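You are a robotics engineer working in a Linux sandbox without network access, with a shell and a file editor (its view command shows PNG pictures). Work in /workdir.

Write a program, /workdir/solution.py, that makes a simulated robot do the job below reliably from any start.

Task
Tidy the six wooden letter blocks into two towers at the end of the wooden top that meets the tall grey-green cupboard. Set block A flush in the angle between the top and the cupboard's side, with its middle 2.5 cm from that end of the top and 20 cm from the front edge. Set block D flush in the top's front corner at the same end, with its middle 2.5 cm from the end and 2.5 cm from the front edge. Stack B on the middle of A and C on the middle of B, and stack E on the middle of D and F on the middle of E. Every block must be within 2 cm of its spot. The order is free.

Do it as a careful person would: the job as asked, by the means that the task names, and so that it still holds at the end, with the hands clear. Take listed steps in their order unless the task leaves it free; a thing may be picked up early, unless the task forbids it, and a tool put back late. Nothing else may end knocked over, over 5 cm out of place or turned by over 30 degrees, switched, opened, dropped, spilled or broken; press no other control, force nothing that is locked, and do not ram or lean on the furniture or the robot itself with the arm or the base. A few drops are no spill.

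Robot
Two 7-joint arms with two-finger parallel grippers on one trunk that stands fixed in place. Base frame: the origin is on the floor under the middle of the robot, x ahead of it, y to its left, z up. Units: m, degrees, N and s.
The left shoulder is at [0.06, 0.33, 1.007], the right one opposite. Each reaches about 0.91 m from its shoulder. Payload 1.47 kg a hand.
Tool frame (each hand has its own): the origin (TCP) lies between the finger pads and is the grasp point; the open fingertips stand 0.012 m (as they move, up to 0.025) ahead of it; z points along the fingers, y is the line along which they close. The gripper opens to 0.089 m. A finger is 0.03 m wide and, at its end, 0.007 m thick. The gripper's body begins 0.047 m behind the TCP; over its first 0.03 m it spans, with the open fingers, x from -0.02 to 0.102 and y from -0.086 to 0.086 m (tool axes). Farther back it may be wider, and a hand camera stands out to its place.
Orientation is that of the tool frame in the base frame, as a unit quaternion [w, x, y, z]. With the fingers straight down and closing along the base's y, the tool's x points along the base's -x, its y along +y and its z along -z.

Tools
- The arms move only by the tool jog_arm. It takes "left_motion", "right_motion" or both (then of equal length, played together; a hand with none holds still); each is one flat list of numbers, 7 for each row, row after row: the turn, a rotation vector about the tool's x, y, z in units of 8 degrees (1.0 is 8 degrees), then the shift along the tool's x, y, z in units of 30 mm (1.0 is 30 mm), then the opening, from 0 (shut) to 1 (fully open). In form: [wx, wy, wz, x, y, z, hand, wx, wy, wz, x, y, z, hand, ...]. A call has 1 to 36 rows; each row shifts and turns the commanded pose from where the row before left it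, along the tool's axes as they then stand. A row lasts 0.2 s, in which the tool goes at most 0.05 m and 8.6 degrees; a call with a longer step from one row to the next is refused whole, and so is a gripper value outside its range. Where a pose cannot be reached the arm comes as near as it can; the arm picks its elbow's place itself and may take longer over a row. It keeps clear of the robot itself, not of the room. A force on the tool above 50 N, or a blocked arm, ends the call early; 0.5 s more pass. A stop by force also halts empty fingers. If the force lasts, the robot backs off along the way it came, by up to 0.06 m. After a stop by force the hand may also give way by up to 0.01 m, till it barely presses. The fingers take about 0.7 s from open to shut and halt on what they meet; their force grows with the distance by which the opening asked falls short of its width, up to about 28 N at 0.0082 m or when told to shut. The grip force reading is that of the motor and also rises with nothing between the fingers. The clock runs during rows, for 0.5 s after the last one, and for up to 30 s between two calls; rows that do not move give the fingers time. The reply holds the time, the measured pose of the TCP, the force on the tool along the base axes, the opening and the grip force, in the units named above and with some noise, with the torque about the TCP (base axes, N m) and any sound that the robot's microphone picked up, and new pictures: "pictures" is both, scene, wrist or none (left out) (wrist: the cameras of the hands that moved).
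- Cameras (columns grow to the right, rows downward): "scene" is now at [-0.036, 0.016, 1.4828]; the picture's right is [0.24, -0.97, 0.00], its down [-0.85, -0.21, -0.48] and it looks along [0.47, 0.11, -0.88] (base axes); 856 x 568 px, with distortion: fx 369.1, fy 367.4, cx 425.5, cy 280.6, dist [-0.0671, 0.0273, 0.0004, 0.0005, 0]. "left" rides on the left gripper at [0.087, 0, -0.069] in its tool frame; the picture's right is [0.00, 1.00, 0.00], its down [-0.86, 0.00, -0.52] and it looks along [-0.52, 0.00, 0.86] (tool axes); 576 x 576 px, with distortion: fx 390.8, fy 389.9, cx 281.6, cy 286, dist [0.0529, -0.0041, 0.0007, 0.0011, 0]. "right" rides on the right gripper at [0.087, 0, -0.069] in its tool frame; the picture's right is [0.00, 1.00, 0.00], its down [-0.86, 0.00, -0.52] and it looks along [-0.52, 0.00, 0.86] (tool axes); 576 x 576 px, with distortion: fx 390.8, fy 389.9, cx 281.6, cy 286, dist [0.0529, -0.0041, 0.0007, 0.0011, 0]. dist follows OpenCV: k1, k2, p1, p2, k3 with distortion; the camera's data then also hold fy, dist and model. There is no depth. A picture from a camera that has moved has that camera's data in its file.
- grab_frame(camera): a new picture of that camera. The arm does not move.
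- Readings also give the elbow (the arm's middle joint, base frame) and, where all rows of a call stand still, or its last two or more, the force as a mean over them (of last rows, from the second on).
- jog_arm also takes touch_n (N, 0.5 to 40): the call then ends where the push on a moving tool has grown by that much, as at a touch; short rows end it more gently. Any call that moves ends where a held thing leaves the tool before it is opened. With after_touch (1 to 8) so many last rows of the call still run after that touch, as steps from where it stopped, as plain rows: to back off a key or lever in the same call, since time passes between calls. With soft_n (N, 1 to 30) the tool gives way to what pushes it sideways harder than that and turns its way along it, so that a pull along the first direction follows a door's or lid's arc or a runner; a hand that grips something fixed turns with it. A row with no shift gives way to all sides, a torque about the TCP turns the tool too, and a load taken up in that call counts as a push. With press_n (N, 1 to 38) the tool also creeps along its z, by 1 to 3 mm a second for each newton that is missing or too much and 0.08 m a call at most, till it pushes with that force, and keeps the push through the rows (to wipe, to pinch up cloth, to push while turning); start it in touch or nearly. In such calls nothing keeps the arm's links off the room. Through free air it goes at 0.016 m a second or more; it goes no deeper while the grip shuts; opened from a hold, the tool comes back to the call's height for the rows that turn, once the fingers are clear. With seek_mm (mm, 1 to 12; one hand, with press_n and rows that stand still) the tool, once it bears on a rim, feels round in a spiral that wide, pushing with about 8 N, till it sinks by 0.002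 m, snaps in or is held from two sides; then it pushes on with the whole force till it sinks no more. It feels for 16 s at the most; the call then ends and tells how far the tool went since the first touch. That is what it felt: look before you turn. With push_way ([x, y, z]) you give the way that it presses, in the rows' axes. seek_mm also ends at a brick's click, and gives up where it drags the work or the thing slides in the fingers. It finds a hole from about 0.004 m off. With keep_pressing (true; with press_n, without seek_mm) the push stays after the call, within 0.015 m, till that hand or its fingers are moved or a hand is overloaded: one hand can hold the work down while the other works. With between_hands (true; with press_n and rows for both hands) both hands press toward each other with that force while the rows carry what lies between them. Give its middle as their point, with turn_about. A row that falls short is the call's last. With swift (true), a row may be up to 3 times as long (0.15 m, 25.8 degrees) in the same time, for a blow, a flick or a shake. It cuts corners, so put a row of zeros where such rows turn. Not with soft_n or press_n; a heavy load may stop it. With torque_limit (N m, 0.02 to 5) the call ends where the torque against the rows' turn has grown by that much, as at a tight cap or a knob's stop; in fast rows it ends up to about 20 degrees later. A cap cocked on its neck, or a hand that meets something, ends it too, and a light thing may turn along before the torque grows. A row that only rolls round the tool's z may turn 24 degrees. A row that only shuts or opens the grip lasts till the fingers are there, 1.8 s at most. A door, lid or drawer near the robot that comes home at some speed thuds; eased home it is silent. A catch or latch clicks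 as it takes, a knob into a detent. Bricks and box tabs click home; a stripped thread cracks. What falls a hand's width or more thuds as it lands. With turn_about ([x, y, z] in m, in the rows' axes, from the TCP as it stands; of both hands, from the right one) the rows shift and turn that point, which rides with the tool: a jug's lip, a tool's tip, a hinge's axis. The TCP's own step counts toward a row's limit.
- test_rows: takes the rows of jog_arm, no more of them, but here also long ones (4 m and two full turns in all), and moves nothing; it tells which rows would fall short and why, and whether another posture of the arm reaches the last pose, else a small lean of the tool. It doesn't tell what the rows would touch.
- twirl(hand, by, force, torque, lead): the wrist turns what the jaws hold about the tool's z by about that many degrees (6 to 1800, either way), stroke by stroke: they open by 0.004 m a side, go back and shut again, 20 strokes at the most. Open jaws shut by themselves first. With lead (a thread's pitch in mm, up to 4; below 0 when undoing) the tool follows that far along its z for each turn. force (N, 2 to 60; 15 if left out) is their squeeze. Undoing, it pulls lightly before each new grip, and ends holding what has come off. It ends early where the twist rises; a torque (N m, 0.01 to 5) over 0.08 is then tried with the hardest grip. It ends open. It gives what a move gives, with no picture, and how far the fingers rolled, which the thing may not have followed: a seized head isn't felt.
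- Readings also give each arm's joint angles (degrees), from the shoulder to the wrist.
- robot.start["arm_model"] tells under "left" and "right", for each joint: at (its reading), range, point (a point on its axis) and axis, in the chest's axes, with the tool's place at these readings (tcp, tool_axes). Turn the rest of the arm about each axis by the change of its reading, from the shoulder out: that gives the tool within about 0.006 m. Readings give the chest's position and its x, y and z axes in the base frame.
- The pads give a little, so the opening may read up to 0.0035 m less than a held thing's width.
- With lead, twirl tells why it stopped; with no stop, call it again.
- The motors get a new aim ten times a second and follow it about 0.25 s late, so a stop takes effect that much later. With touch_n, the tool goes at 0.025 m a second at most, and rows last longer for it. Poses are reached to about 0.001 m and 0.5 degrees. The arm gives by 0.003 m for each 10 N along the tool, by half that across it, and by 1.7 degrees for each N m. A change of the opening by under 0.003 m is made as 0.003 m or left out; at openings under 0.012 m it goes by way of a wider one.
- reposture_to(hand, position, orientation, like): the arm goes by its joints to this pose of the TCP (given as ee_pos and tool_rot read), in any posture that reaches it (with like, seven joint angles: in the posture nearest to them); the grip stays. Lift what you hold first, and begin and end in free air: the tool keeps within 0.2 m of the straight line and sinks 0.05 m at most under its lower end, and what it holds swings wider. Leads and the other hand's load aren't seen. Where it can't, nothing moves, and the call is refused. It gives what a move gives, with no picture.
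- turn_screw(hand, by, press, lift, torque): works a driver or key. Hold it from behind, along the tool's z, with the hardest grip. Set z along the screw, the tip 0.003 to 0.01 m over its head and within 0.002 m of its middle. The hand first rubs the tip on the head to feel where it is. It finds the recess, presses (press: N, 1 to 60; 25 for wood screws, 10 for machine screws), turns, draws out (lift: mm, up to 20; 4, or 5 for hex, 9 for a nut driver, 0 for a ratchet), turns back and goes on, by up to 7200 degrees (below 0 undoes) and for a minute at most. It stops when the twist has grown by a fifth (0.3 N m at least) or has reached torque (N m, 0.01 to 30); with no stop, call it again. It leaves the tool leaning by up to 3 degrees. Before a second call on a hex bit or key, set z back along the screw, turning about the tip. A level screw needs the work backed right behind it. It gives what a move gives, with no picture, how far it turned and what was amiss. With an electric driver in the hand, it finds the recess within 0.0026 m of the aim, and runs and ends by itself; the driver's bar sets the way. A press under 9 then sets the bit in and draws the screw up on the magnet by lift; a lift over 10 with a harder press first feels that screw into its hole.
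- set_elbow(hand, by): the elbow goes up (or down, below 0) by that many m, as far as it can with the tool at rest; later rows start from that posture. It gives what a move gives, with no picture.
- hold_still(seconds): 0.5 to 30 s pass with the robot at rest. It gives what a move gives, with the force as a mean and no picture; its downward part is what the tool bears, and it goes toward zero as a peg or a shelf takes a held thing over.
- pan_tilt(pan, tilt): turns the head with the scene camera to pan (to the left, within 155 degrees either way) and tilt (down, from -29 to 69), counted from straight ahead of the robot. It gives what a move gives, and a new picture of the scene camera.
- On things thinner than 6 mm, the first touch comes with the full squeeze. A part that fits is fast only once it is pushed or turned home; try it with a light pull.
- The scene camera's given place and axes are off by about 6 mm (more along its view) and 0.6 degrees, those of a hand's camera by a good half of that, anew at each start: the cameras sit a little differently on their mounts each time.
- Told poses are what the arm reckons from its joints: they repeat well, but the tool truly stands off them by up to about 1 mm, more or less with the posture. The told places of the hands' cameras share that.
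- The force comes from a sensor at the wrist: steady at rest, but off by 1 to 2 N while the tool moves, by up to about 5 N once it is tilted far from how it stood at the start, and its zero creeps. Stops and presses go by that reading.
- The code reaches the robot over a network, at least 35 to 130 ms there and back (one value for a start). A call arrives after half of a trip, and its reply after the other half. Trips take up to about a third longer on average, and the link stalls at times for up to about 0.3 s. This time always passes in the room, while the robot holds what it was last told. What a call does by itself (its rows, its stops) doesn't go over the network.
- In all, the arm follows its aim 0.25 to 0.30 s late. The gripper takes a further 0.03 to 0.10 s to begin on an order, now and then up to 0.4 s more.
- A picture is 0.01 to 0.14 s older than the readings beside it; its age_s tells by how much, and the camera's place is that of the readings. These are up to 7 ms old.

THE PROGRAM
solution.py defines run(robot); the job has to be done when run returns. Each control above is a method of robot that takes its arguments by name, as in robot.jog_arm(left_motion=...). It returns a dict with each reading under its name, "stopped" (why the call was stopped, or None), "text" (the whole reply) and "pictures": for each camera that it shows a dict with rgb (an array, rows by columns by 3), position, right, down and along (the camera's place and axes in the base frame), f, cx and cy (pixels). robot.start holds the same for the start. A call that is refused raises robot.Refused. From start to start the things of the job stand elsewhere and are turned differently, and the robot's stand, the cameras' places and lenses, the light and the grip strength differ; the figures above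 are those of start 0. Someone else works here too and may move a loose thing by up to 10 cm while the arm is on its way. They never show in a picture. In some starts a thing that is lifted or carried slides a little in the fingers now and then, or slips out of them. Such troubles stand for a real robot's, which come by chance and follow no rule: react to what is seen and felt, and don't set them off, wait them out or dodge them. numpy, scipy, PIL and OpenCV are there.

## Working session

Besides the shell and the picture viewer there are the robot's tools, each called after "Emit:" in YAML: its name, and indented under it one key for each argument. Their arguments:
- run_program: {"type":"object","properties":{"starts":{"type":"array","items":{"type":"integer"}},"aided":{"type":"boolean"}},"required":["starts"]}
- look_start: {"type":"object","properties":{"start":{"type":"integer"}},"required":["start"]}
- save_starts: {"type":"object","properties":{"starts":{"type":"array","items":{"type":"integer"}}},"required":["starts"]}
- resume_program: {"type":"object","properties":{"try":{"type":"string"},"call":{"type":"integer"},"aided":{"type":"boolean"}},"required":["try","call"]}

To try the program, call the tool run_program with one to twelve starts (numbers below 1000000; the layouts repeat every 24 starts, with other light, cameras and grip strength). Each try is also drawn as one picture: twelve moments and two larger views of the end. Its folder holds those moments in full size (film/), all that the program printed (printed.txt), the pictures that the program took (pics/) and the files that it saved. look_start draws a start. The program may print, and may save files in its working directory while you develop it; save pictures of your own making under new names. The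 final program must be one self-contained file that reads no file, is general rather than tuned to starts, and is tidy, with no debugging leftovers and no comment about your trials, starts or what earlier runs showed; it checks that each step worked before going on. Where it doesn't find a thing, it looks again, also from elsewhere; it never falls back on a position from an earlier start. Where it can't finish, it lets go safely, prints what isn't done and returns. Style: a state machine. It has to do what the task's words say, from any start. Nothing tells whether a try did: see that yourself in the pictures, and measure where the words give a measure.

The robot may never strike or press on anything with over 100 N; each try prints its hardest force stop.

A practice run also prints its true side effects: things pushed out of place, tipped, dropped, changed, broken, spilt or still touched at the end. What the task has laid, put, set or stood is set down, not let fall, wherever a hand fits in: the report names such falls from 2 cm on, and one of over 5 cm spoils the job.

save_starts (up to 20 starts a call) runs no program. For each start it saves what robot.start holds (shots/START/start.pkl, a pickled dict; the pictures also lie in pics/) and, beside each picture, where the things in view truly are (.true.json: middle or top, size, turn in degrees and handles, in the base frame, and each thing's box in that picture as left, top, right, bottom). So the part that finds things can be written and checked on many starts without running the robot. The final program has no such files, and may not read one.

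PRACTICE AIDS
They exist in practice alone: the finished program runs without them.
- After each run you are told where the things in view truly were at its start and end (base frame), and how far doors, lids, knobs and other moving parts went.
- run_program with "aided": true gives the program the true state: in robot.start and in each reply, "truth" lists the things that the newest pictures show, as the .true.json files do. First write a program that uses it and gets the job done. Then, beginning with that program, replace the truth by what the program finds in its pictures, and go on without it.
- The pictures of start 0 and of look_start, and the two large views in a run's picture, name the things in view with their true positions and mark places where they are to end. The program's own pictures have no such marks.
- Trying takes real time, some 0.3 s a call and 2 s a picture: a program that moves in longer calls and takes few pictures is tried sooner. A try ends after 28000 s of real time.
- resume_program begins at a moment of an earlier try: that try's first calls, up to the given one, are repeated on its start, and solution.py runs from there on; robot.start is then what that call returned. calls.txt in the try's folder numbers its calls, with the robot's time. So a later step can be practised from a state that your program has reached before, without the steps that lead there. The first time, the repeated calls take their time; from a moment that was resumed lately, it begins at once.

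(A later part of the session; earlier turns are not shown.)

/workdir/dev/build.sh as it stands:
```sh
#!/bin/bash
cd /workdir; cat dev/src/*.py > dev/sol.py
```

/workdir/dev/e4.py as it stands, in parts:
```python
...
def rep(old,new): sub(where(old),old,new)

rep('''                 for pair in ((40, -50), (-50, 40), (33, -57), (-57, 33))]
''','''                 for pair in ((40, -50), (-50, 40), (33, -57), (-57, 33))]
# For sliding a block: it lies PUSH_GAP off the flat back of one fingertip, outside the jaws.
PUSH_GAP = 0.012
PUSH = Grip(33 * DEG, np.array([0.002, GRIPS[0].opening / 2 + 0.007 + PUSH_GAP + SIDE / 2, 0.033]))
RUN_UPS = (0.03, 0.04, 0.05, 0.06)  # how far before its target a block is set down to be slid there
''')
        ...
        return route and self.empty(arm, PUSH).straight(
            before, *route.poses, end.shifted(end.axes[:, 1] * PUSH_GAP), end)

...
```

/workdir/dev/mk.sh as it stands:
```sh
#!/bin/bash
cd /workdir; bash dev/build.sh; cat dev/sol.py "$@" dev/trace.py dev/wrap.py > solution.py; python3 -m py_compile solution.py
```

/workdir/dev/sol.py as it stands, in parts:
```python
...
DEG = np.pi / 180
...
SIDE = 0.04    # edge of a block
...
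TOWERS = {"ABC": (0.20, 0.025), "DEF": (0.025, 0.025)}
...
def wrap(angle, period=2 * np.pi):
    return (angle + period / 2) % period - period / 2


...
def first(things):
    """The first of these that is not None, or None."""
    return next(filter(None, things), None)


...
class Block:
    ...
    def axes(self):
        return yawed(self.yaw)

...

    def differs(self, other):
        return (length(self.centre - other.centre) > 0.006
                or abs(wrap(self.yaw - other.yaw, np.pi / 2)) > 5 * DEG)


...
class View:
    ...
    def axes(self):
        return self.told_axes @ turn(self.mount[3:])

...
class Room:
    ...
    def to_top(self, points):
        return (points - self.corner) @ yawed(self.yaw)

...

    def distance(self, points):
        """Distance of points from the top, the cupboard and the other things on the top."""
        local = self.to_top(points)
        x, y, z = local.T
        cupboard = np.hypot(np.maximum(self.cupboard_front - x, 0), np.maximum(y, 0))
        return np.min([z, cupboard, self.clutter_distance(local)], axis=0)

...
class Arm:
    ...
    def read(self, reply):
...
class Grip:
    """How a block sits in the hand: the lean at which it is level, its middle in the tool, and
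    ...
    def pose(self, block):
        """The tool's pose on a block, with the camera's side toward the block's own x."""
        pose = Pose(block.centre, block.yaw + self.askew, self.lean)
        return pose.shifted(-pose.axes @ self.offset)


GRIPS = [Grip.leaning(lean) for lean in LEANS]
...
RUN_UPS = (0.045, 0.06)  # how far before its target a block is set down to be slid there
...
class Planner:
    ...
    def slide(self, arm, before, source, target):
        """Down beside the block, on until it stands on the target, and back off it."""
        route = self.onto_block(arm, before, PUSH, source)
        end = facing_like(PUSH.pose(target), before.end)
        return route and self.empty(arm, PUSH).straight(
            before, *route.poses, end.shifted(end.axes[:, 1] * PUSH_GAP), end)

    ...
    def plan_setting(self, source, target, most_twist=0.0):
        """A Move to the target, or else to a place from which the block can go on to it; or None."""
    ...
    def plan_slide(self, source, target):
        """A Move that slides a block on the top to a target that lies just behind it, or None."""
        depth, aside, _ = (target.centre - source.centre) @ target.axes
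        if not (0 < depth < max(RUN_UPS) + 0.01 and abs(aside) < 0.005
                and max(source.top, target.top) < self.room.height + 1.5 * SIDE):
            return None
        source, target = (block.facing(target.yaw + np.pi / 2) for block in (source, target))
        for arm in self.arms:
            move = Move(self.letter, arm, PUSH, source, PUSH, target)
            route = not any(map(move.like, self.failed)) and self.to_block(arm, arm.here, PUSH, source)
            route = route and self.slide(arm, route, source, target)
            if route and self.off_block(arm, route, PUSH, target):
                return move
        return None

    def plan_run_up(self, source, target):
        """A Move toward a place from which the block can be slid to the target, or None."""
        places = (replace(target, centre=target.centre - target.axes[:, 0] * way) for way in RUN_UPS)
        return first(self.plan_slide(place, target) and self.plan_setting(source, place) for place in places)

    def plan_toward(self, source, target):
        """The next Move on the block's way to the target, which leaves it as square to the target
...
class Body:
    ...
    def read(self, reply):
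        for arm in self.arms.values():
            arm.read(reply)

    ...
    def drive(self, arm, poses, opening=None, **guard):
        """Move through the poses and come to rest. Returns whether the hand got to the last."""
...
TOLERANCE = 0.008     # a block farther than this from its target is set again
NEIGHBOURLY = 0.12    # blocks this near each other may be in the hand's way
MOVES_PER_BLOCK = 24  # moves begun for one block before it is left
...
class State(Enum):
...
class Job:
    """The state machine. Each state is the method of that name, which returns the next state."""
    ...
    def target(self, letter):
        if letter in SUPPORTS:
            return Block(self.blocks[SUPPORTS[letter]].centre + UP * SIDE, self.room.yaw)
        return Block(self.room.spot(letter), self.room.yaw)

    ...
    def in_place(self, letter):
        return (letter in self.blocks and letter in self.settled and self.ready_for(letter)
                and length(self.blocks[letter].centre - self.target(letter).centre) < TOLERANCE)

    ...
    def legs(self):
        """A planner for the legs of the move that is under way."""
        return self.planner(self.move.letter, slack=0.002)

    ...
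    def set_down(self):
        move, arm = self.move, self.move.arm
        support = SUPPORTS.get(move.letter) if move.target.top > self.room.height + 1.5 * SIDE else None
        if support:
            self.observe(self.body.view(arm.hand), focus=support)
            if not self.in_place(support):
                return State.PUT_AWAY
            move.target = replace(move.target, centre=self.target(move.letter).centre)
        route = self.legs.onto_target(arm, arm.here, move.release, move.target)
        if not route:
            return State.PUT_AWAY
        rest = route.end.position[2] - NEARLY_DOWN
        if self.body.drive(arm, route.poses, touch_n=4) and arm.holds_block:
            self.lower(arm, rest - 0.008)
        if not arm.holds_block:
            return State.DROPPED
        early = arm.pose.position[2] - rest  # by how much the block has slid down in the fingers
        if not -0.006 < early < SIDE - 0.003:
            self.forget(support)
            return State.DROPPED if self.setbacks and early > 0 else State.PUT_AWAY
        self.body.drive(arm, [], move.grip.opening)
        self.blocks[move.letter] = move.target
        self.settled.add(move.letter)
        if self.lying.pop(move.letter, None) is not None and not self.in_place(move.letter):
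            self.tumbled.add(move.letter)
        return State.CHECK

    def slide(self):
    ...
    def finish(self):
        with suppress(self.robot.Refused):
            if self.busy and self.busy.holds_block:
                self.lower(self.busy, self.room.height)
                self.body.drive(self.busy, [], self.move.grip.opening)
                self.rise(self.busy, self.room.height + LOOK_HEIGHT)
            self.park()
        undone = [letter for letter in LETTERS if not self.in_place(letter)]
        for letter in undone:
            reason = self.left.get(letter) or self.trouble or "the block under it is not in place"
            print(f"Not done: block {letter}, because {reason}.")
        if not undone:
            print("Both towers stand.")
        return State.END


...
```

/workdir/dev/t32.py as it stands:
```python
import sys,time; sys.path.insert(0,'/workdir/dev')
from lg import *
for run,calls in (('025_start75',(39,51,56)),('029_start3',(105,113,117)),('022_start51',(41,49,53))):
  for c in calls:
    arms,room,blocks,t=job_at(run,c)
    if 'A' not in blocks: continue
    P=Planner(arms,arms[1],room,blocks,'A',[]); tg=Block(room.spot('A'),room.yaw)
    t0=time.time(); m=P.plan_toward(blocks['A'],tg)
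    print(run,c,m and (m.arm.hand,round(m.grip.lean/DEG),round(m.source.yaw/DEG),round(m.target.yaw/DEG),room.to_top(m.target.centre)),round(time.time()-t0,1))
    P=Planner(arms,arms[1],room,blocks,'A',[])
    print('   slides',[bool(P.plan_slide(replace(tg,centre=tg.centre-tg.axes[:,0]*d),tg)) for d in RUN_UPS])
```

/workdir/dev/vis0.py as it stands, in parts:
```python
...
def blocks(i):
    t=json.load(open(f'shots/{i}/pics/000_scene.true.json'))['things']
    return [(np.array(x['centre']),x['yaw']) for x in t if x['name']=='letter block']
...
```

View /workdir/dev/m1.png

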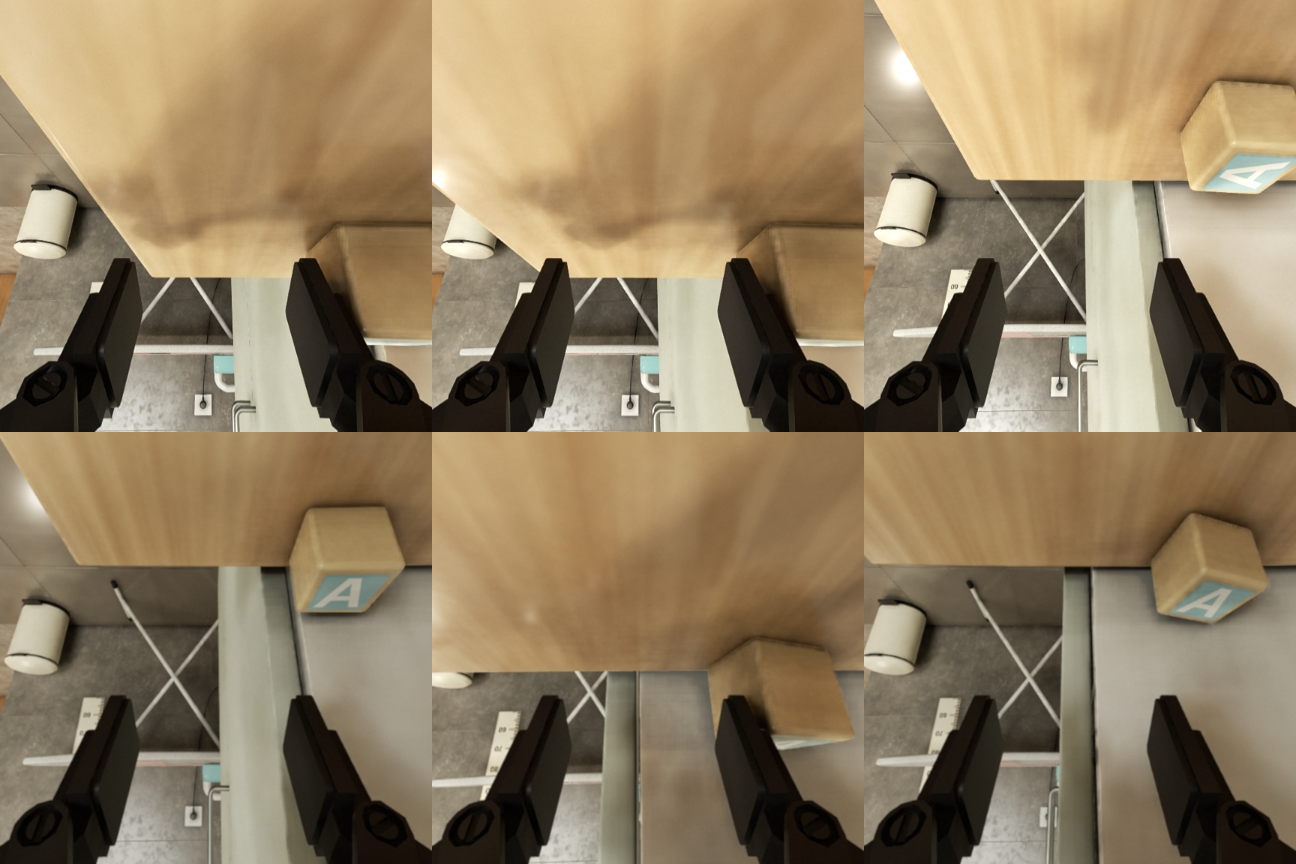

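```bash
cd /workdir && cat > dev/e5.py <<'E'
exec(open('/workdir/dev/e4.py').read().split("rep('''                 for pair")[0])
rep('''# For sliding a block: it lies PUSH_GAP off the flat back of one fingertip, outside the jaws.
PUSH_GAP = 0.012
PUSH = Grip(33 * DEG, np.array([0.002, GRIPS[0].opening / 2 + 0.007 + PUSH_GAP + SIDE / 2, 0.033]))
''','''

class Push(Grip):
    """For sliding a block: it stands outside the jaws, `gap` off the flat back of one finger."""
    opening, thickness, gap = 0.04, 0.0145, 0.008


PUSH = Push(33 * DEG, np.array([0.004, Push.opening / 2 + Push.thickness + Push.gap + SIDE / 2, 0.015]))
''')
rep('end.axes[:, 1] * PUSH_GAP','end.axes[:, 1] * PUSH.gap')
E
python3 dev/e5.py && bash dev/build.sh && python3 dev/t32.py | head -6 && cat > dev/x_slide.py <<'E'

_choose = Job.choose
def _c(self):
    if self.in_place("A"): print(self.room.to_top(self.blocks["A"].centre), wrap(self.blocks["A"].yaw - self.room.yaw, np.pi / 2) / DEG); return State.END
    return _choose(self)
Job.choose = _c
def _s(self):
    move, arm = self.move, self.move.arm
    route = self.legs.slide(arm, arm.here, move.source, move.target)
    for i in range(0, len(route.poses)):
        ok = self.body.drive(arm, route.poses[i:i+1], touch_n=4)
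        r = self.robot.grab_frame(camera=arm.hand)
        print(ok, arm.pose.position, [(x['centre'], x['yaw'], x['tilt']) for x in r.get('truth', []) if x['name'] == 'letter block' and x['centre'][1] < -.2])
    self.blocks[move.letter] = move.target; self.settled.add(move.letter)
    return State.CHECK
Job.slide = _s
E
bash dev/mk.sh dev/x_resume.py dev/x_slide.py
```

```text
025_start75 39 ('left', -38, 360, 0, array([0.16, 0.13, 0.02])) 0.5
   slides [True, True]
025_start75 51 ('right', 33, 158, 90, array([0.155, 0.025, 0.02 ])) 0.6
   slides [True, True]
025_start75 56 ('right', 33, 159, 90, array([0.155, 0.025, 0.02 ])) 0.3
   slides [True, True]
```

Emit:
resume_program:
  try: "025_start75"
  call: 56
  aided: true

```text
start 75: the program ran to its end; ended at 170 s after 26 calls; force stops 0; side effects: none; picture: runs/035_start75/film.png
truly, at the start (base frame, m): letter block middle [0.75, 0.179, 0.87], turned 90.0 degrees; letter block middle [0.75, -0.001, 0.87], turned 90.0 degrees; letter block middle [0.638, 0.012, 0.87], turned 104.0 degrees; letter block middle [0.63, 0.179, 0.87], turned 90.0 degrees; letter block middle [0.76, 0.089, 0.87], turned 90.0 degrees; letter block middle [0.632, 0.075, 0.87], turned -165.0 degrees; bath thermometer power button middle [0.64, 0.645, 0.875], slid to -0.0 (shut 0.0, open 0.002); bath thermometer middle [0.64, 0.686, 0.862], turned 90.0 degrees; fresh nappy middle [0.65, 0.48, 0.861]
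truly, at the end (base frame, m): letter block middle [0.756, -0.249, 0.87], turned -1.0 degrees; letter block middle [0.75, -0.001, 0.87], turned 90.0 degrees; letter block middle [0.638, 0.012, 0.87], turned 104.0 degrees; letter block middle [0.63, 0.179, 0.87], turned 90.0 degrees; letter block middle [0.76, 0.089, 0.87], turned 90.0 degrees; letter block middle [0.632, 0.075, 0.87], turned -165.0 degrees; linen cupboard door middle [0.688, -0.534, 1.07], turned to 0.0 degrees (shut 0.0, open 100.0); wipes warmer lid middle [0.939, 0.01, 0.959], turned to -0.0 degrees (shut 0.0, open 105.0); wipes warmer middle [0.938, 0.01, 0.901], turned -90.0 degrees; wipes warmer power button middle [0.861, 0.08, 0.87], slid to -0.0 (shut 0.0, open 0.002); wipes warmer cord middle [1.057, -0.106, 0.898]; wipes warmer plug middle [1.087, -0.13, 1.044], turned -90.0 degrees; fresh nappy middle [0.65, 0.48, 0.861]
truly, parts that move: bath thermometer power button slides from 0 (shut) to 2 (open) mm: -0 at the start, -0 to -0 on the way, -0 at the end; wipes warmer lid turns from 0 (shut) to 105 (open) degrees: -0 at the start, -0 to -0 on the way, -0 at the end; wipes warmer power button slides from 0 (shut) to 2 (open) mm: -0 at the start, -0 to -0 on the way, -0 at the end; linen cupboard door turns from 0 (shut) to 100 (open) degrees: 0 at the start, 0 to 0 on the way, 0 at the end
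0 find_top>CHOOSE
0 A:r l33 h159>90 
10 A:r l33 h90>90 
12 approach>SLIDE
True [ 0.6495 -0.241   0.9339] [([0.712, -0.247, 0.87], 0.0, 0)]
True [ 0.6496 -0.2405  0.9092] [([0.712, -0.247, 0.87], 0.0, 0)]
True [ 0.6491 -0.2407  0.8853] [([0.712, -0.247, 0.87], 0.0, 0)]
True [ 0.676  -0.2407  0.8853] [([0.73, -0.248, 0.87], -1.0, 0)]
True [ 0.7019 -0.2416  0.8858] [([0.756, -0.249, 0.87], -1.0, 0)]
True [ 0.6943 -0.2407  0.8855] [([0.756, -0.249, 0.87], -1.0, 0)]
24 slide>CHECK
[0.199  0.0242 0.02  ] -0.7801935412039501
26 choose>END
cpu 4
```

```bash
cd /workdir && cat > dev/e6.py <<'E'
exec(open('/workdir/dev/e4.py').read().split("rep('''                 for pair")[0])
rep('opening, thickness, gap = 0.04, 0.0145, 0.008','opening, thickness, gap = 0.03, 0.0145, 0.008')
rep('''    def differs(self, other):
''','''    def set_back(self, way):
        """The block this far back along its own x."""
        return Block(self.centre - self.axes[:, 0] * way, self.yaw)

    def differs(self, other):
''')
rep('''        depth, aside, _ = (target.centre - source.centre) @ target.axes
        if not (0 < depth < max(RUN_UPS) + 0.01 and abs(aside) < 0.005
                and max(source.top, target.top) < self.room.height + 1.5 * SIDE):
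            return None
''','''        way = (target.centre - source.centre) @ target.axes[:, 0]
        in_line = 0 < way < max(RUN_UPS) + 0.01 and not source.differs(target.set_back(way))
        if not in_line or self.room.is_stacked(target):
            return None
''')
rep('''        places = (replace(target, centre=target.centre - target.axes[:, 0] * way) for way in RUN_UPS)
        return first(self.plan_slide(place, target) and self.plan_setting(source, place) for place in places)
''','''        return first(self.plan_slide(place, target) and self.plan_setting(source, place)
                     for place in map(target.set_back, RUN_UPS))
''')
rep('''    def distance(self, points):
''','''    def is_stacked(self, block):
        return block.top > self.height + 1.5 * SIDE

    def distance(self, points):
''')
rep('''SUPPORTS.get(move.letter) if move.target.top > self.room.height + 1.5 * SIDE else None''',
    '''SUPPORTS.get(move.letter) if self.room.is_stacked(move.target) else None''')
rep('''        if not undone:
            print("Both towers stand.")
''','''        for letter in filter(self.in_place, (tower[0] for tower in TOWERS)):
            twist = abs(wrap(self.blocks[letter].yaw - self.room.yaw, np.pi / 2))
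            if twist > FLUSH:
                print(f"Not done: block {letter} is on its spot, but {twist / DEG:.0f} degrees off flush.")
        if not undone:
            print("Both towers stand.")
''')
rep('''NEIGHBOURLY = 0.12 ''','''FLUSH = 7 * DEG       # a bottom block turned more than this from the top's edges isn't flush
NEIGHBOURLY = 0.12 ''')
E
python3 dev/e6.py && bash dev/build.sh && python3 dev/t32.py | head -6; python3 dev/lint.py 2>&1 | tail; diff dev/final_v1.py dev/sol.py; awk '{ if (length($0) > m) m = length($0) } END { print m }' dev/final_v1.py dev/sol.py; cp dev/sol.py solution.py; df -h /workdir | tail -1
```

```text
025_start75 39 ('left', -38, 360, 0, array([0.16, 0.13, 0.02])) 0.6
   slides [True, True]
025_start75 51 ('right', 33, 158, 90, array([0.155, 0.025, 0.02 ])) 0.7
   slides [True, True]
025_start75 56 ('right', 33, 159, 90, array([0.155, 0.025, 0.02 ])) 0.3
   slides [True, True]
unused ['_', '__init__', 'approach', 'check', 'choose', 'dropped', 'find_corner', 'find_top', 'finish', 'inspect', 'put_away', 'review', 'search', 'set_down', 'survey']
undefined ['refusal']
['            print(f"Block {move.letter} slipped out of the fingers.")', '            print(f"Not done: block {letter}, because {reason}.")', '                print(f"Not done: block {letter} is on its spot, but {twist / DEG:.0f} degrees off flush.")', '            print("Both towers stand.")']
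109a110,113
>     def set_back(self, way):
>         """The block this far back along its own x."""
>         return Block(self.centre - self.axes[:, 0] * way, self.yaw)
> 
467a472,474
>     def is_stacked(self, block):
>         return block.top > self.height + 1.5 * SIDE
> 
960a968,976
> class Push(Grip):
>     """For sliding a block: it stands outside the jaws, `gap` off the flat back of one finger."""
>     opening, thickness, gap = 0.03, 0.0145, 0.008
> 
> 
> PUSH = Push(33 * DEG, np.array([0.004, Push.opening / 2 + Push.thickness + Push.gap + SIDE / 2, 0.015]))
> RUN_UPS = (0.045, 0.06)  # how far before its target a block is set down to be slid there
> 
> 
1059a1076,1082
>     def slide(self, arm, before, source, target):
>         """Down beside the block, on until it stands on the target, and back off it."""
>         route = self.onto_block(arm, before, PUSH, source)
>         end = facing_like(PUSH.pose(target), before.end)
>         return route and self.empty(arm, PUSH).straight(
>             before, *route.poses, end.shifted(end.axes[:, 1] * PUSH.gap), end)
> 
1170,1182c1193,1214
<     def plan_toward(self, source, target):
<         """A Move to the target, or else to a place from which the block can go on to it; as
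<         square to the target as the arms' reach allows. Or None."""
<         places = self.free_places(source, target)
<         if not self.can_take(source, GRIPS):
<             return self.plan_aside(source, places)
<         for most in (0, 8, 16, 32):
<             twists = TWISTS[np.abs(TWISTS) <= most * DEG + 1e-6]
<             if any(self.settings(arm, grip, target, twists) for arm in self.arms for grip in GRIPS):
<                 move = self.plan(source, target, twists) or self.plan_aside(
<                     source, places, goes_on=lambda move: self.plan(move.target, target, twists))
<                 if move:
<                     return move
---
>     def plan_setting(self, source, target, most_twist=0.0):
>         """A Move to the target, or else to a place from which the block can go on to it; or None."""
>         twists = TWISTS[np.abs(TWISTS) <= most_twist + 1e-6]
>         if not any(self.settings(arm, grip, target, twists) for arm in self.arms for grip in GRIPS):
>             return None
>         return self.plan(source, target, twists) or self.plan_aside(
>             source, self.free_places(source, target),
>             goes_on=lambda move: self.plan(move.target, target, twists))
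> 
>     def plan_slide(self, source, target):
>         """A Move that slides a block on the top to a target that lies just behind it, or None."""
>         way = (target.centre - source.centre) @ target.axes[:, 0]
>         in_line = 0 < way < max(RUN_UPS) + 0.01 and not source.differs(target.set_back(way))
>         if not in_line or self.room.is_stacked(target):
>             return None
>         source, target = (block.facing(target.yaw + np.pi / 2) for block in (source, target))
>         for arm in self.arms:
>             move = Move(self.letter, arm, PUSH, source, PUSH, target)
>             route = not any(map(move.like, self.failed)) and self.to_block(arm, arm.here, PUSH, source)
>             route = route and self.slide(arm, route, source, target)
>             if route and self.off_block(arm, route, PUSH, target):
>                 return move
1184a1217,1231
>     def plan_run_up(self, source, target):
>         """A Move toward a place from which the block can be slid to the target, or None."""
>         return first(self.plan_slide(place, target) and self.plan_setting(source, place)
>                      for place in map(target.set_back, RUN_UPS))
> 
>     def plan_toward(self, source, target):
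>         """The next Move on the block's way to the target, which leaves it as square to the target
>         as the arms' reach allows; or None."""
>         move = self.plan_slide(source, target)
>         if move or not self.can_take(source, GRIPS):
>             return move or self.plan_aside(source, self.free_places(source, target))
>         return (first(self.plan_setting(source, target, most * DEG) for most in (0, 4))
>                 or self.plan_run_up(source, target)
>                 or first(self.plan_setting(source, target, most * DEG) for most in (8, 16, 32)))
> 
1275a1323
> FLUSH = 7 * DEG       # a bottom block turned more than this from the top's edges isn't flush
1297a1346
>     SLIDE = auto()        # push the block the last way, where the arm can't hold it square
1643c1692
<         return State.GRASP
---
>         return State.SLIDE if move.grip is PUSH else State.GRASP
1669c1718
<         support = SUPPORTS.get(move.letter) if move.target.top > self.room.height + 1.5 * SIDE else None
---
>         support = SUPPORTS.get(move.letter) if self.room.is_stacked(move.target) else None
1693a1743,1753
>     def slide(self):
>         move, arm = self.move, self.move.arm
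>         route = self.legs.slide(arm, arm.here, move.source, move.target)
>         if route and self.body.drive(arm, route.poses, touch_n=4):
>             self.blocks[move.letter] = move.target
>             self.settled.add(move.letter)
>             return State.CHECK
>         self.failed.append(move)
>         self.rise(arm, move.source.centre[2] + LOOK_RISE)
>         return self.look_again(move.letter)
> 
1791a1852,1855
>         for letter in filter(self.in_place, (tower[0] for tower in TOWERS)):
>             twist = abs(wrap(self.blocks[letter].yaw - self.room.yaw, np.pi / 2))
>             if twist > FLUSH:
>                 print(f"Not done: block {letter} is on its spot, but {twist / DEG:.0f} degrees off flush.")
107
/dev/vda        252G  6.3G   75G   8% /
```

Emit:
run_program:
  starts: [24027,120075,218667,360171,533499,799947,98417,648041,146419,720187,170423,840095]

```text
start 24027: the program ran to its end; ended at 408 s after 155 calls; force stops 0; side effects: none; picture: runs/036_start24027/film.png
truly, at the start (base frame, m): letter block middle [0.75, 0.179, 0.87], turned 90.0 degrees; letter block middle [0.75, -0.001, 0.87], turned 90.0 degrees; letter block middle [0.638, 0.012, 0.87], turned 104.0 degrees; letter block middle [0.63, 0.179, 0.87], turned 90.0 degrees; letter block middle [0.76, 0.089, 0.87], turned 90.0 degrees; letter block middle [0.632, 0.075, 0.87], turned -165.0 degrees; used nappy middle [0.66, 0.3, 0.877]; fresh nappy middle [0.65, 0.48, 0.861]
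truly, at the end (base frame, m): letter block middle [0.754, -0.25, 0.87], turned -1.0 degrees; letter block middle [0.754, -0.25, 0.91], turned 16.0 degrees; letter block middle [0.754, -0.252, 0.95], turned 20.0 degrees; letter block middle [0.58, -0.25, 0.87], turned 90.0 degrees; letter block middle [0.582, -0.25, 0.91], turned 90.0 degrees; letter block middle [0.583, -0.25, 0.95], turned 180.0 degrees; linen cupboard door middle [0.688, -0.534, 1.07], turned to 0.0 degrees (shut 0.0, open 100.0); fresh nappy middle [0.65, 0.48, 0.861]
truly, parts that move: linen cupboard door turns from 0 (shut) to 100 (open) degrees: 0 at the start, 0 to 0 on the way, 0 at the end; wipes warmer power button slides from 0 (shut) to 2 (open) mm: -0 at the start, -0 to -0 on the way, -0 at the end; wipes warmer lid turns from 0 (shut) to 105 (open) degrees: -0 at the start, -0 to -0 on the way, -0 at the end; baby scale tare button slides from 0 (shut) to 2 (open) mm: -0 at the start, -0 to -0 on the way, -0 at the end; bath thermometer power button slides from 0 (shut) to 2 (open) mm: -0 at the start, -0 to -0 on the way, -0 at the end; top care drawer slides from 0 (shut) to 376 (open) mm: 0 at the start, 0 to 0 on the way, 0 at the end; cleaning cupboard door turns from 0 (shut) to 100 (open) degrees: 0 at the start, 0 to 0 on the way, 0 at the end
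Both towers stand.

start 120075: the program ran to its end; ended at 560 s after 194 calls; force stops 0; side effects: none; picture: runs/036_start120075/film.png
truly, at the start (base frame, m): letter block middle [0.75, 0.179, 0.87], turned 90.0 degrees; letter block middle [0.75, -0.001, 0.87], turned 90.0 degrees; letter block middle [0.638, 0.012, 0.87], turned 104.0 degrees; letter block middle [0.63, 0.179, 0.87], turned 90.0 degrees; letter block middle [0.76, 0.089, 0.87], turned 90.0 degrees; letter block middle [0.632, 0.075, 0.87], turned -165.0 degrees; bath thermometer power button middle [0.64, 0.645, 0.875], slid to -0.0 (shut 0.0, open 0.002); bath thermometer middle [0.64, 0.686, 0.862], turned 90.0 degrees
truly, at the end (base frame, m): letter block middle [0.755, -0.248, 0.87], turned -1.0 degrees; letter block middle [0.754, -0.248, 0.91], turned 15.0 degrees; letter block middle [0.753, -0.247, 0.95], turned 20.0 degrees; letter block middle [0.581, -0.248, 0.87], turned 90.0 degrees; letter block middle [0.583, -0.249, 0.91], turned 90.0 degrees; letter block middle [0.583, -0.249, 0.95], turned 180.0 degrees; linen cupboard door middle [0.688, -0.534, 1.07], turned to 0.0 degrees (shut 0.0, open 100.0); fresh nappy middle [0.65, 0.48, 0.861]
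truly, parts that move: bath thermometer power button slides from 0 (shut) to 2 (open) mm: -0 at the start, -0 to -0 on the way, -0 at the end; linen cupboard door turns from 0 (shut) to 100 (open) degrees: 0 at the start, 0 to 0 on the way, 0 at the end; wipes warmer power button slides from 0 (shut) to 2 (open) mm: -0 at the start, -0 to -0 on the way, -0 at the end; wipes warmer lid turns from 0 (shut) to 105 (open) degrees: -0 at the start, -0 to -0 on the way, -0 at the end; baby scale tare button slides from 0 (shut) to 2 (open) mm: -0 at the start, -0 to -0 on the way, -0 at the end; cleaning cupboard door turns from 0 (shut) to 100 (open) degrees: 0 at the start, 0 to 0 on the way, 0 at the end
Block B slipped out of the fingers.
Block C slipped out of the fingers.
Both towers stand.

start 218667: the program ran to its end; ended at 463 s after 160 calls; force stops 0; side effects: none; picture: runs/036_start218667/film.png
truly, at the start (base frame, m): letter block middle [0.75, 0.179, 0.87], turned 90.0 degrees; letter block middle [0.75, -0.001, 0.87], turned 90.0 degrees; letter block middle [0.638, 0.012, 0.87], turned 104.0 degrees; letter block middle [0.63, 0.179, 0.87], turned 90.0 degrees; letter block middle [0.76, 0.089, 0.87], turned 90.0 degrees; letter block middle [0.632, 0.075, 0.87], turned -165.0 degrees; used nappy middle [0.66, 0.3, 0.877]
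truly, at the end (base frame, m): letter block middle [0.754, -0.249, 0.87], turned 0.0 degrees; letter block middle [0.754, -0.249, 0.91], turned 16.0 degrees; letter block middle [0.753, -0.249, 0.95], turned 20.0 degrees; letter block middle [0.58, -0.249, 0.87], turned 90.0 degrees; letter block middle [0.582, -0.25, 0.91], turned 90.0 degrees; letter block middle [0.582, -0.251, 0.95], turned -180.0 degrees; linen cupboard door middle [0.688, -0.534, 1.07], turned to 0.0 degrees (shut 0.0, open 100.0); fresh nappy middle [0.65, 0.48, 0.861]; used nappy middle [0.66, 0.3, 0.877]
truly, parts that move: linen cupboard door turns from 0 (shut) to 100 (open) degrees: 0 at the start, 0 to 0 on the way, 0 at the end; wipes warmer power button slides from 0 (shut) to 2 (open) mm: -0 at the start, -0 to -0 on the way, -0 at the end; wipes warmer lid turns from 0 (shut) to 105 (open) degrees: -0 at the start, -0 to -0 on the way, -0 at the end; baby scale tare button slides from 0 (shut) to 2 (open) mm: -0 at the start, -0 to -0 on the way, -0 at the end; bath thermometer power button slides from 0 (shut) to 2 (open) mm: -0 at the start, -0 to -0 on the way, -0 at the end; top care drawer slides from 0 (shut) to 376 (open) mm: 0 at the start, 0 to 0 on the way, 0 at the end; cleaning cupboard door turns from 0 (shut) to 100 (open) degrees: 0 at the start, 0 to 0 on the way, 0 at the end
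Both towers stand.

start 360171: the program ran to its end; ended at 448 s after 158 calls; force stops 0; side effects: none; picture: runs/036_start360171/film.png
truly, at the start (base frame, m): letter block middle [0.75, 0.179, 0.87], turned 90.0 degrees; letter block middle [0.75, -0.001, 0.87], turned 90.0 degrees; letter block middle [0.638, 0.012, 0.87], turned 104.0 degrees; letter block middle [0.63, 0.179, 0.87], turned 90.0 degrees; letter block middle [0.76, 0.089, 0.87], turned 90.0 degrees; letter block middle [0.632, 0.075, 0.87], turned -165.0 degrees; used nappy middle [0.66, 0.3, 0.877]
truly, at the end (base frame, m): letter block middle [0.753, -0.245, 0.87], turned -91.0 degrees; letter block middle [0.753, -0.244, 0.91], turned 16.0 degrees; letter block middle [0.752, -0.242, 0.95], turned 20.0 degrees; letter block middle [0.58, -0.247, 0.87], turned 90.0 degrees; letter block middle [0.583, -0.248, 0.91], turned 90.0 degrees; letter block middle [0.583, -0.248, 0.95], turned -180.0 degrees; linen cupboard door middle [0.688, -0.534, 1.07], turned to 0.0 degrees (shut 0.0, open 100.0); fresh nappy middle [0.65, 0.48, 0.861]
truly, parts that move: linen cupboard door turns from 0 (shut) to 100 (open) degrees: 0 at the start, 0 to 0 on the way, 0 at the end; wipes warmer power button slides from 0 (shut) to 2 (open) mm: -0 at the start, -0 to -0 on the way, -0 at the end; wipes warmer lid turns from 0 (shut) to 105 (open) degrees: -0 at the start, -0 to -0 on the way, -0 at the end; baby scale tare button slides from 0 (shut) to 2 (open) mm: -0 at the start, -0 to -0 on the way, -0 at the end; bath thermometer power button slides from 0 (shut) to 2 (open) mm: -0 at the start, -0 to -0 on the way, -0 at the end; top care drawer slides from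 0 (shut) to 376 (open) mm: 0 at the start, 0 to 0 on the way, 0 at the end; cleaning cupboard door turns from 0 (shut) to 100 (open) degrees: 0 at the start, 0 to 0 on the way, 0 at the end
Both towers stand.

start 533499: the program ran to its end; ended at 696 s after 245 calls; force stops 0; side effects: none; picture: runs/036_start533499/film.png
truly, at the start (base frame, m): letter block middle [0.75, 0.179, 0.87], turned 90.0 degrees; letter block middle [0.75, -0.001, 0.87], turned 90.0 degrees; letter block middle [0.638, 0.012, 0.87], turned 104.0 degrees; letter block middle [0.63, 0.179, 0.87], turned 90.0 degrees; letter block middle [0.76, 0.089, 0.87], turned 90.0 degrees; letter block middle [0.632, 0.075, 0.87], turned -165.0 degrees; bath thermometer power button middle [0.64, 0.645, 0.875], slid to -0.0 (shut 0.0, open 0.002); bath thermometer middle [0.64, 0.686, 0.862], turned 90.0 degrees; fresh nappy middle [0.65, 0.48, 0.861]
truly, at the end (base frame, m): letter block middle [0.755, -0.247, 0.87], turned 0.0 degrees; letter block middle [0.755, -0.248, 0.91], turned 16.0 degrees; letter block middle [0.755, -0.248, 0.95], turned 20.0 degrees; letter block middle [0.581, -0.248, 0.87], turned 90.0 degrees; letter block middle [0.581, -0.248, 0.91], turned 90.0 degrees; letter block middle [0.58, -0.248, 0.95], turned 180.0 degrees; linen cupboard door middle [0.688, -0.534, 1.07], turned to 0.0 degrees (shut 0.0, open 100.0); fresh nappy middle [0.65, 0.48, 0.861]
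truly, parts that move: bath thermometer power button slides from 0 (shut) to 2 (open) mm: -0 at the start, -0 to -0 on the way, -0 at the end; linen cupboard door turns from 0 (shut) to 100 (open) degrees: 0 at the start, 0 to 0 on the way, 0 at the end; wipes warmer power button slides from 0 (shut) to 2 (open) mm: -0 at the start, -0 to -0 on the way, -0 at the end; wipes warmer lid turns from 0 (shut) to 105 (open) degrees: -0 at the start, -0 to -0 on the way, -0 at the end; baby scale tare button slides from 0 (shut) to 2 (open) mm: -0 at the start, -0 to -0 on the way, -0 at the end; top care drawer slides from 0 (shut) to 376 (open) mm: 0 at the start, 0 to 0 on the way, 0 at the end; cleaning cupboard door turns from 0 (shut) to 100 (open) degrees: 0 at the start, 0 to 0 on the way, 0 at the end
Block A slipped out of the fingers.
Block C slipped out of the fingers.
Block C slipped out of the fingers.
Block C slipped out of the fingers.
Both towers stand.

start 799947: the program ran to its end; ended at 406 s after 145 calls; force stops 0; side effects: none; picture: runs/036_start799947/film.png
truly, at the start (base frame, m): letter block middle [0.75, 0.179, 0.87], turned 90.0 degrees; letter block middle [0.75, -0.001, 0.87], turned 90.0 degrees; letter block middle [0.638, 0.012, 0.87], turned 104.0 degrees; letter block middle [0.63, 0.179, 0.87], turned 90.0 degrees; letter block middle [0.76, 0.089, 0.87], turned 90.0 degrees; letter block middle [0.632, 0.075, 0.87], turned -165.0 degrees; used nappy middle [0.66, 0.3, 0.877]
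truly, at the end (base frame, m): letter block middle [0.754, -0.248, 0.87], turned 0.0 degrees; letter block middle [0.754, -0.248, 0.91], turned 16.0 degrees; letter block middle [0.753, -0.248, 0.95], turned 20.0 degrees; letter block middle [0.581, -0.249, 0.87], turned 90.0 degrees; letter block middle [0.583, -0.249, 0.91], turned 90.0 degrees; letter block middle [0.582, -0.25, 0.95], turned 180.0 degrees; linen cupboard door middle [0.688, -0.534, 1.07], turned to 0.0 degrees (shut 0.0, open 100.0); fresh nappy middle [0.65, 0.48, 0.861]; used nappy middle [0.66, 0.3, 0.877]
truly, parts that move: linen cupboard door turns from 0 (shut) to 100 (open) degrees: 0 at the start, 0 to 0 on the way, 0 at the end; wipes warmer power button slides from 0 (shut) to 2 (open) mm: -0 at the start, -0 to -0 on the way, -0 at the end; wipes warmer lid turns from 0 (shut) to 105 (open) degrees: -0 at the start, -0 to -0 on the way, -0 at the end; baby scale tare button slides from 0 (shut) to 2 (open) mm: -0 at the start, -0 to -0 on the way, -0 at the end; bath thermometer power button slides from 0 (shut) to 2 (open) mm: -0 at the start, -0 to -0 on the way, -0 at the end; top care drawer slides from 0 (shut) to 376 (open) mm: 0 at the start, 0 to 0 on the way, 0 at the end; cleaning cupboard door turns from 0 (shut) to 100 (open) degrees: 0 at the start, 0 to 0 on the way, 0 at the end
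Both towers stand.

start 98417: the program ran to its end; ended at 476 s after 158 calls; force stops 0; side effects: none; picture: runs/036_start98417/film.png
truly, at the start (base frame, m): letter block middle [0.7, 0.23, 0.87], turned 90.0 degrees; letter block middle [0.713, 0.073, 0.87], turned 40.0 degrees; letter block middle [0.592, 0.063, 0.87], turned 22.0 degrees; letter block middle [0.58, 0.23, 0.87], turned 90.0 degrees; letter block middle [0.71, 0.14, 0.87], turned 90.0 degrees; letter block middle [0.59, 0.14, 0.87], turned 90.0 degrees; bath thermometer power button middle [0.59, 0.695, 0.875], slid to -0.0 (shut 0.0, open 0.002); bath thermometer middle [0.59, 0.736, 0.862], turned 90.0 degrees; fresh nappy middle [0.6, 0.53, 0.861]
truly, at the end (base frame, m): letter block middle [0.705, -0.197, 0.87], turned -1.0 degrees; letter block middle [0.704, -0.195, 0.91], turned -82.0 degrees; letter block middle [0.704, -0.194, 0.95], turned -78.0 degrees; letter block middle [0.53, -0.198, 0.87], turned 90.0 degrees; letter block middle [0.53, -0.198, 0.91], turned 90.0 degrees; letter block middle [0.53, -0.197, 0.95], turned 90.0 degrees; linen cupboard door middle [0.638, -0.484, 1.07], turned to 0.0 degrees (shut 0.0, open 100.0); fresh nappy middle [0.6, 0.53, 0.861]; used nappy middle [0.61, 0.35, 0.877]; bath thermometer power button middle [0.59, 0.695, 0.875], slid to -0.0 (shut 0.0, open 0.002)
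truly, parts that move: bath thermometer power button slides from 0 (shut) to 2 (open) mm: -0 at the start, -0 to -0 on the way, -0 at the end; linen cupboard door turns from 0 (shut) to 100 (open) degrees: 0 at the start, 0 to 0 on the way, 0 at the end; wipes warmer power button slides from 0 (shut) to 2 (open) mm: -0 at the start, -0 to -0 on the way, -0 at the end; wipes warmer lid turns from 0 (shut) to 105 (open) degrees: -0 at the start, -0 to -0 on the way, -0 at the end; baby scale tare button slides from 0 (shut) to 2 (open) mm: -0 at the start, -0 to -0 on the way, -0 at the end; cleaning cupboard door turns from 0 (shut) to 100 (open) degrees: 0 at the start, 0 to 0 on the way, 0 at the end
Block A slipped out of the fingers.
Both towers stand.

start 648041: the program ran to its end; ended at 340 s after 80 calls; force stops 0; side effects: none; picture: runs/036_start648041/film.png
truly, at the start (base frame, m): letter block middle [0.7, 0.23, 0.87], turned 90.0 degrees; letter block middle [0.713, 0.073, 0.87], turned 40.0 degrees; letter block middle [0.592, 0.063, 0.87], turned 22.0 degrees; letter block middle [0.58, 0.23, 0.87], turned 90.0 degrees; letter block middle [0.71, 0.14, 0.87], turned 90.0 degrees; letter block middle [0.59, 0.14, 0.87], turned 90.0 degrees; used nappy middle [0.61, 0.35, 0.877]; fresh nappy middle [0.6, 0.53, 0.861]
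truly, at the end (base frame, m): letter block middle [0.706, -0.199, 0.87], turned 0.0 degrees; letter block middle [0.713, 0.073, 0.87], turned 40.0 degrees; letter block middle [0.592, 0.063, 0.87], turned 22.0 degrees; letter block middle [0.531, -0.198, 0.87], turned 90.0 degrees; letter block middle [0.71, 0.14, 0.87], turned 90.0 degrees; letter block middle [0.59, 0.14, 0.87], turned 90.0 degrees; linen cupboard door middle [0.638, -0.484, 1.07], turned to 0.0 degrees (shut 0.0, open 100.0); fresh nappy middle [0.6, 0.53, 0.861]; used nappy middle [0.61, 0.35, 0.877]; bath thermometer power button middle [0.59, 0.695, 0.875], slid to -0.0 (shut 0.0, open 0.002)
truly, parts that move: bath thermometer power button slides from 0 (shut) to 2 (open) mm: -0 at the start, -0 to -0 on the way, -0 at the end; linen cupboard door turns from 0 (shut) to 100 (open) degrees: 0 at the start, 0 to 0 on the way, 0 at the end; wipes warmer power button slides from 0 (shut) to 2 (open) mm: -0 at the start, -0 to -0 on the way, -0 at the end; wipes warmer lid turns from 0 (shut) to 105 (open) degrees: -0 at the start, -0 to -0 on the way, -0 at the end; baby scale tare button slides from 0 (shut) to 2 (open) mm: -0 at the start, -0 to -0 on the way, -0 at the end
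Not done: block B, because there is no safe way to move it.
Not done: block C, because the block under it is not in place.
Not done: block E, because there is no safe way to move it.
Not done: block F, because the block under it is not in place.

start 146419: the program ran to its end; ended at 391 s after 123 calls; force stops 0; side effects: none; picture: runs/036_start146419/film.png
truly, at the start (base frame, m): letter block middle [0.7, 0.173, 0.87], turned 90.0 degrees; letter block middle [0.688, -0.023, 0.87], turned 5.0 degrees; letter block middle [0.58, -0.007, 0.87], turned 90.0 degrees; letter block middle [0.58, 0.173, 0.87], turned 90.0 degrees; letter block middle [0.703, 0.082, 0.87], turned -131.0 degrees; letter block middle [0.59, 0.083, 0.87], turned 90.0 degrees; bath thermometer power button middle [0.59, 0.695, 0.875], slid to -0.0 (shut 0.0, open 0.002); bath thermometer middle [0.59, 0.736, 0.862], turned 90.0 degrees; fresh nappy middle [0.6, 0.53, 0.861]; linen cupboard door middle [0.638, -0.484, 1.07], turned to 0.0 degrees (shut 0.0, open 100.0)
truly, at the end (base frame, m): letter block middle [0.706, -0.197, 0.87], turned 94.0 degrees; letter block middle [0.707, -0.197, 0.91], turned -82.0 degrees; letter block middle [0.707, -0.197, 0.95], turned 12.0 degrees; letter block middle [0.532, -0.198, 0.87], turned 90.0 degrees; letter block middle [0.531, -0.198, 0.91], turned -180.0 degrees; letter block middle [0.53, -0.196, 0.95], turned 90.0 degrees; linen cupboard door middle [0.638, -0.484, 1.07], turned to 0.0 degrees (shut 0.0, open 100.0); fresh nappy middle [0.6, 0.53, 0.861]; used nappy middle [0.61, 0.35, 0.877]; bath thermometer power button middle [0.59, 0.695, 0.875], slid to -0.0 (shut 0.0, open 0.002)
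truly, parts that move: bath thermometer power button slides from 0 (shut) to 2 (open) mm: -0 at the start, -0 to -0 on the way, -0 at the end; linen cupboard door turns from 0 (shut) to 100 (open) degrees: 0 at the start, 0 to 0 on the way, 0 at the end; wipes warmer power button slides from 0 (shut) to 2 (open) mm: -0 at the start, -0 to -0 on the way, -0 at the end; wipes warmer lid turns from 0 (shut) to 105 (open) degrees: -0 at the start, -0 to -0 on the way, -0 at the end; baby scale tare button slides from 0 (shut) to 2 (open) mm: -0 at the start, -0 to -0 on the way, -0 at the end; cleaning cupboard door turns from 0 (shut) to 100 (open) degrees: 0 at the start, 0 to 0 on the way, 0 at the end
Both towers stand.

start 720187: the program ran to its end; ended at 350 s after 123 calls; force stops 0; side effects: none; picture: runs/036_start720187/film.png
truly, at the start (base frame, m): letter block middle [0.7, 0.173, 0.87], turned 90.0 degrees; letter block middle [0.688, -0.023, 0.87], turned 5.0 degrees; letter block middle [0.58, -0.007, 0.87], turned 90.0 degrees; letter block middle [0.58, 0.173, 0.87], turned 90.0 degrees; letter block middle [0.703, 0.082, 0.87], turned -131.0 degrees; letter block middle [0.59, 0.083, 0.87], turned 90.0 degrees; used nappy middle [0.61, 0.35, 0.877]
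truly, at the end (base frame, m): letter block middle [0.707, -0.199, 0.87], turned 90.0 degrees; letter block middle [0.707, -0.199, 0.91], turned -82.0 degrees; letter block middle [0.706, -0.197, 0.95], turned 12.0 degrees; letter block middle [0.532, -0.199, 0.87], turned 90.0 degrees; letter block middle [0.532, -0.199, 0.91], turned 180.0 degrees; letter block middle [0.533, -0.197, 0.95], turned 90.0 degrees; linen cupboard door middle [0.638, -0.484, 1.07], turned to 0.0 degrees (shut 0.0, open 100.0); fresh nappy middle [0.6, 0.53, 0.861]; used nappy middle [0.61, 0.35, 0.877]; bath thermometer power button middle [0.59, 0.695, 0.875], slid to -0.0 (shut 0.0, open 0.002)
truly, parts that move: bath thermometer power button slides from 0 (shut) to 2 (open) mm: -0 at the start, -0 to -0 on the way, -0 at the end; linen cupboard door turns from 0 (shut) to 100 (open) degrees: 0 at the start, 0 to 0 on the way, 0 at the end; wipes warmer power button slides from 0 (shut) to 2 (open) mm: -0 at the start, -0 to -0 on the way, -0 at the end; wipes warmer lid turns from 0 (shut) to 105 (open) degrees: -0 at the start, -0 to -0 on the way, -0 at the end; baby scale tare button slides from 0 (shut) to 2 (open) mm: -0 at the start, -0 to -0 on the way, -0 at the end; cleaning cupboard door turns from 0 (shut) to 100 (open) degrees: 0 at the start, 0 to 0 on the way, 0 at the end
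Both towers stand.

start 170423: the program ran to its end; ended at 607 s after 211 calls; force stops 0; side effects: none; picture: runs/036_start170423/film.png
truly, at the start (base frame, m): letter block middle [0.7, 0.219, 0.87], turned 90.0 degrees; letter block middle [0.692, 0.034, 0.87], turned 92.0 degrees; letter block middle [0.574, 0.017, 0.87], turned 146.0 degrees; letter block middle [0.58, 0.219, 0.87], turned 90.0 degrees; letter block middle [0.715, 0.109, 0.87], turned 58.0 degrees; letter block middle [0.59, 0.129, 0.87], turned 90.0 degrees; bath thermometer power button middle [0.59, 0.695, 0.875], slid to -0.0 (shut 0.0, open 0.002); bath thermometer middle [0.59, 0.736, 0.862], turned 90.0 degrees; fresh nappy middle [0.6, 0.53, 0.861]
truly, at the end (base frame, m): letter block middle [0.707, -0.198, 0.87], turned 4.0 degrees; letter block middle [0.707, -0.198, 0.91], turned 8.0 degrees; letter block middle [0.707, -0.196, 0.95], turned 102.0 degrees; letter block middle [0.53, -0.197, 0.87], turned 90.0 degrees; letter block middle [0.531, -0.196, 0.91], turned -90.0 degrees; letter block middle [0.53, -0.196, 0.95], turned 90.0 degrees; linen cupboard door middle [0.638, -0.484, 1.07], turned to 0.0 degrees (shut 0.0, open 100.0); fresh nappy middle [0.6, 0.53, 0.861]; used nappy middle [0.61, 0.35, 0.877]
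truly, parts that move: bath thermometer power button slides from 0 (shut) to 2 (open) mm: -0 at the start, -0 to -0 on the way, -0 at the end; linen cupboard door turns from 0 (shut) to 100 (open) degrees: 0 at the start, 0 to 0 on the way, 0 at the end; wipes warmer power button slides from 0 (shut) to 2 (open) mm: -0 at the start, -0 to -0 on the way, -0 at the end; wipes warmer lid turns from 0 (shut) to 105 (open) degrees: -0 at the start, -0 to -0 on the way, -0 at the end; baby scale tare button slides from 0 (shut) to 2 (open) mm: -0 at the start, -0 to -0 on the way, -0 at the end; cleaning cupboard door turns from 0 (shut) to 100 (open) degrees: 0 at the start, 0 to 0 on the way, 0 at the end
Block E slipped out of the fingers.
Block E slipped out of the fingers.
Both towers stand.

start 840095: the program ran to its end; ended at 415 s after 133 calls; force stops 0; side effects: none; picture: runs/036_start840095/film.png
truly, at the start (base frame, m): letter block middle [0.7, 0.219, 0.87], turned 90.0 degrees; letter block middle [0.692, 0.034, 0.87], turned 92.0 degrees; letter block middle [0.574, 0.017, 0.87], turned 146.0 degrees; letter block middle [0.58, 0.219, 0.87], turned 90.0 degrees; letter block middle [0.715, 0.109, 0.87], turned 58.0 degrees; letter block middle [0.59, 0.129, 0.87], turned 90.0 degrees; used nappy middle [0.61, 0.35, 0.877]; linen cupboard door middle [0.638, -0.484, 1.07], turned to 0.0 degrees (shut 0.0, open 100.0)
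truly, at the end (base frame, m): letter block middle [0.704, -0.199, 0.87], turned 0.0 degrees; letter block middle [0.706, -0.199, 0.91], turned 8.0 degrees; letter block middle [0.706, -0.198, 0.95], turned 102.0 degrees; letter block middle [0.531, -0.198, 0.87], turned 90.0 degrees; letter block middle [0.53, -0.199, 0.91], turned 0.0 degrees; letter block middle [0.529, -0.198, 0.95], turned 90.0 degrees; linen cupboard door middle [0.638, -0.484, 1.07], turned to 0.0 degrees (shut 0.0, open 100.0); fresh nappy middle [0.6, 0.53, 0.861]; used nappy middle [0.61, 0.35, 0.877]; bath thermometer power button middle [0.59, 0.695, 0.875], slid to -0.0 (shut 0.0, open 0.002)
truly, parts that move: linen cupboard door turns from 0 (shut) to 100 (open) degrees: 0 at the start, 0 to 0 on the way, 0 at the end; bath thermometer power button slides from 0 (shut) to 2 (open) mm: -0 at the start, -0 to -0 on the way, -0 at the end; wipes warmer power button slides from 0 (shut) to 2 (open) mm: -0 at the start, -0 to -0 on the way, -0 at the end; wipes warmer lid turns from 0 (shut) to 105 (open) degrees: -0 at the start, -0 to -0 on the way, -0 at the end; baby scale tare button slides from 0 (shut) to 2 (open) mm: -0 at the start, -0 to -0 on the way, -0 at the end; cleaning cupboard door turns from 0 (shut) to 100 (open) degrees: 0 at the start, 0 to 0 on the way, 0 at the end
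Both towers stand.
```

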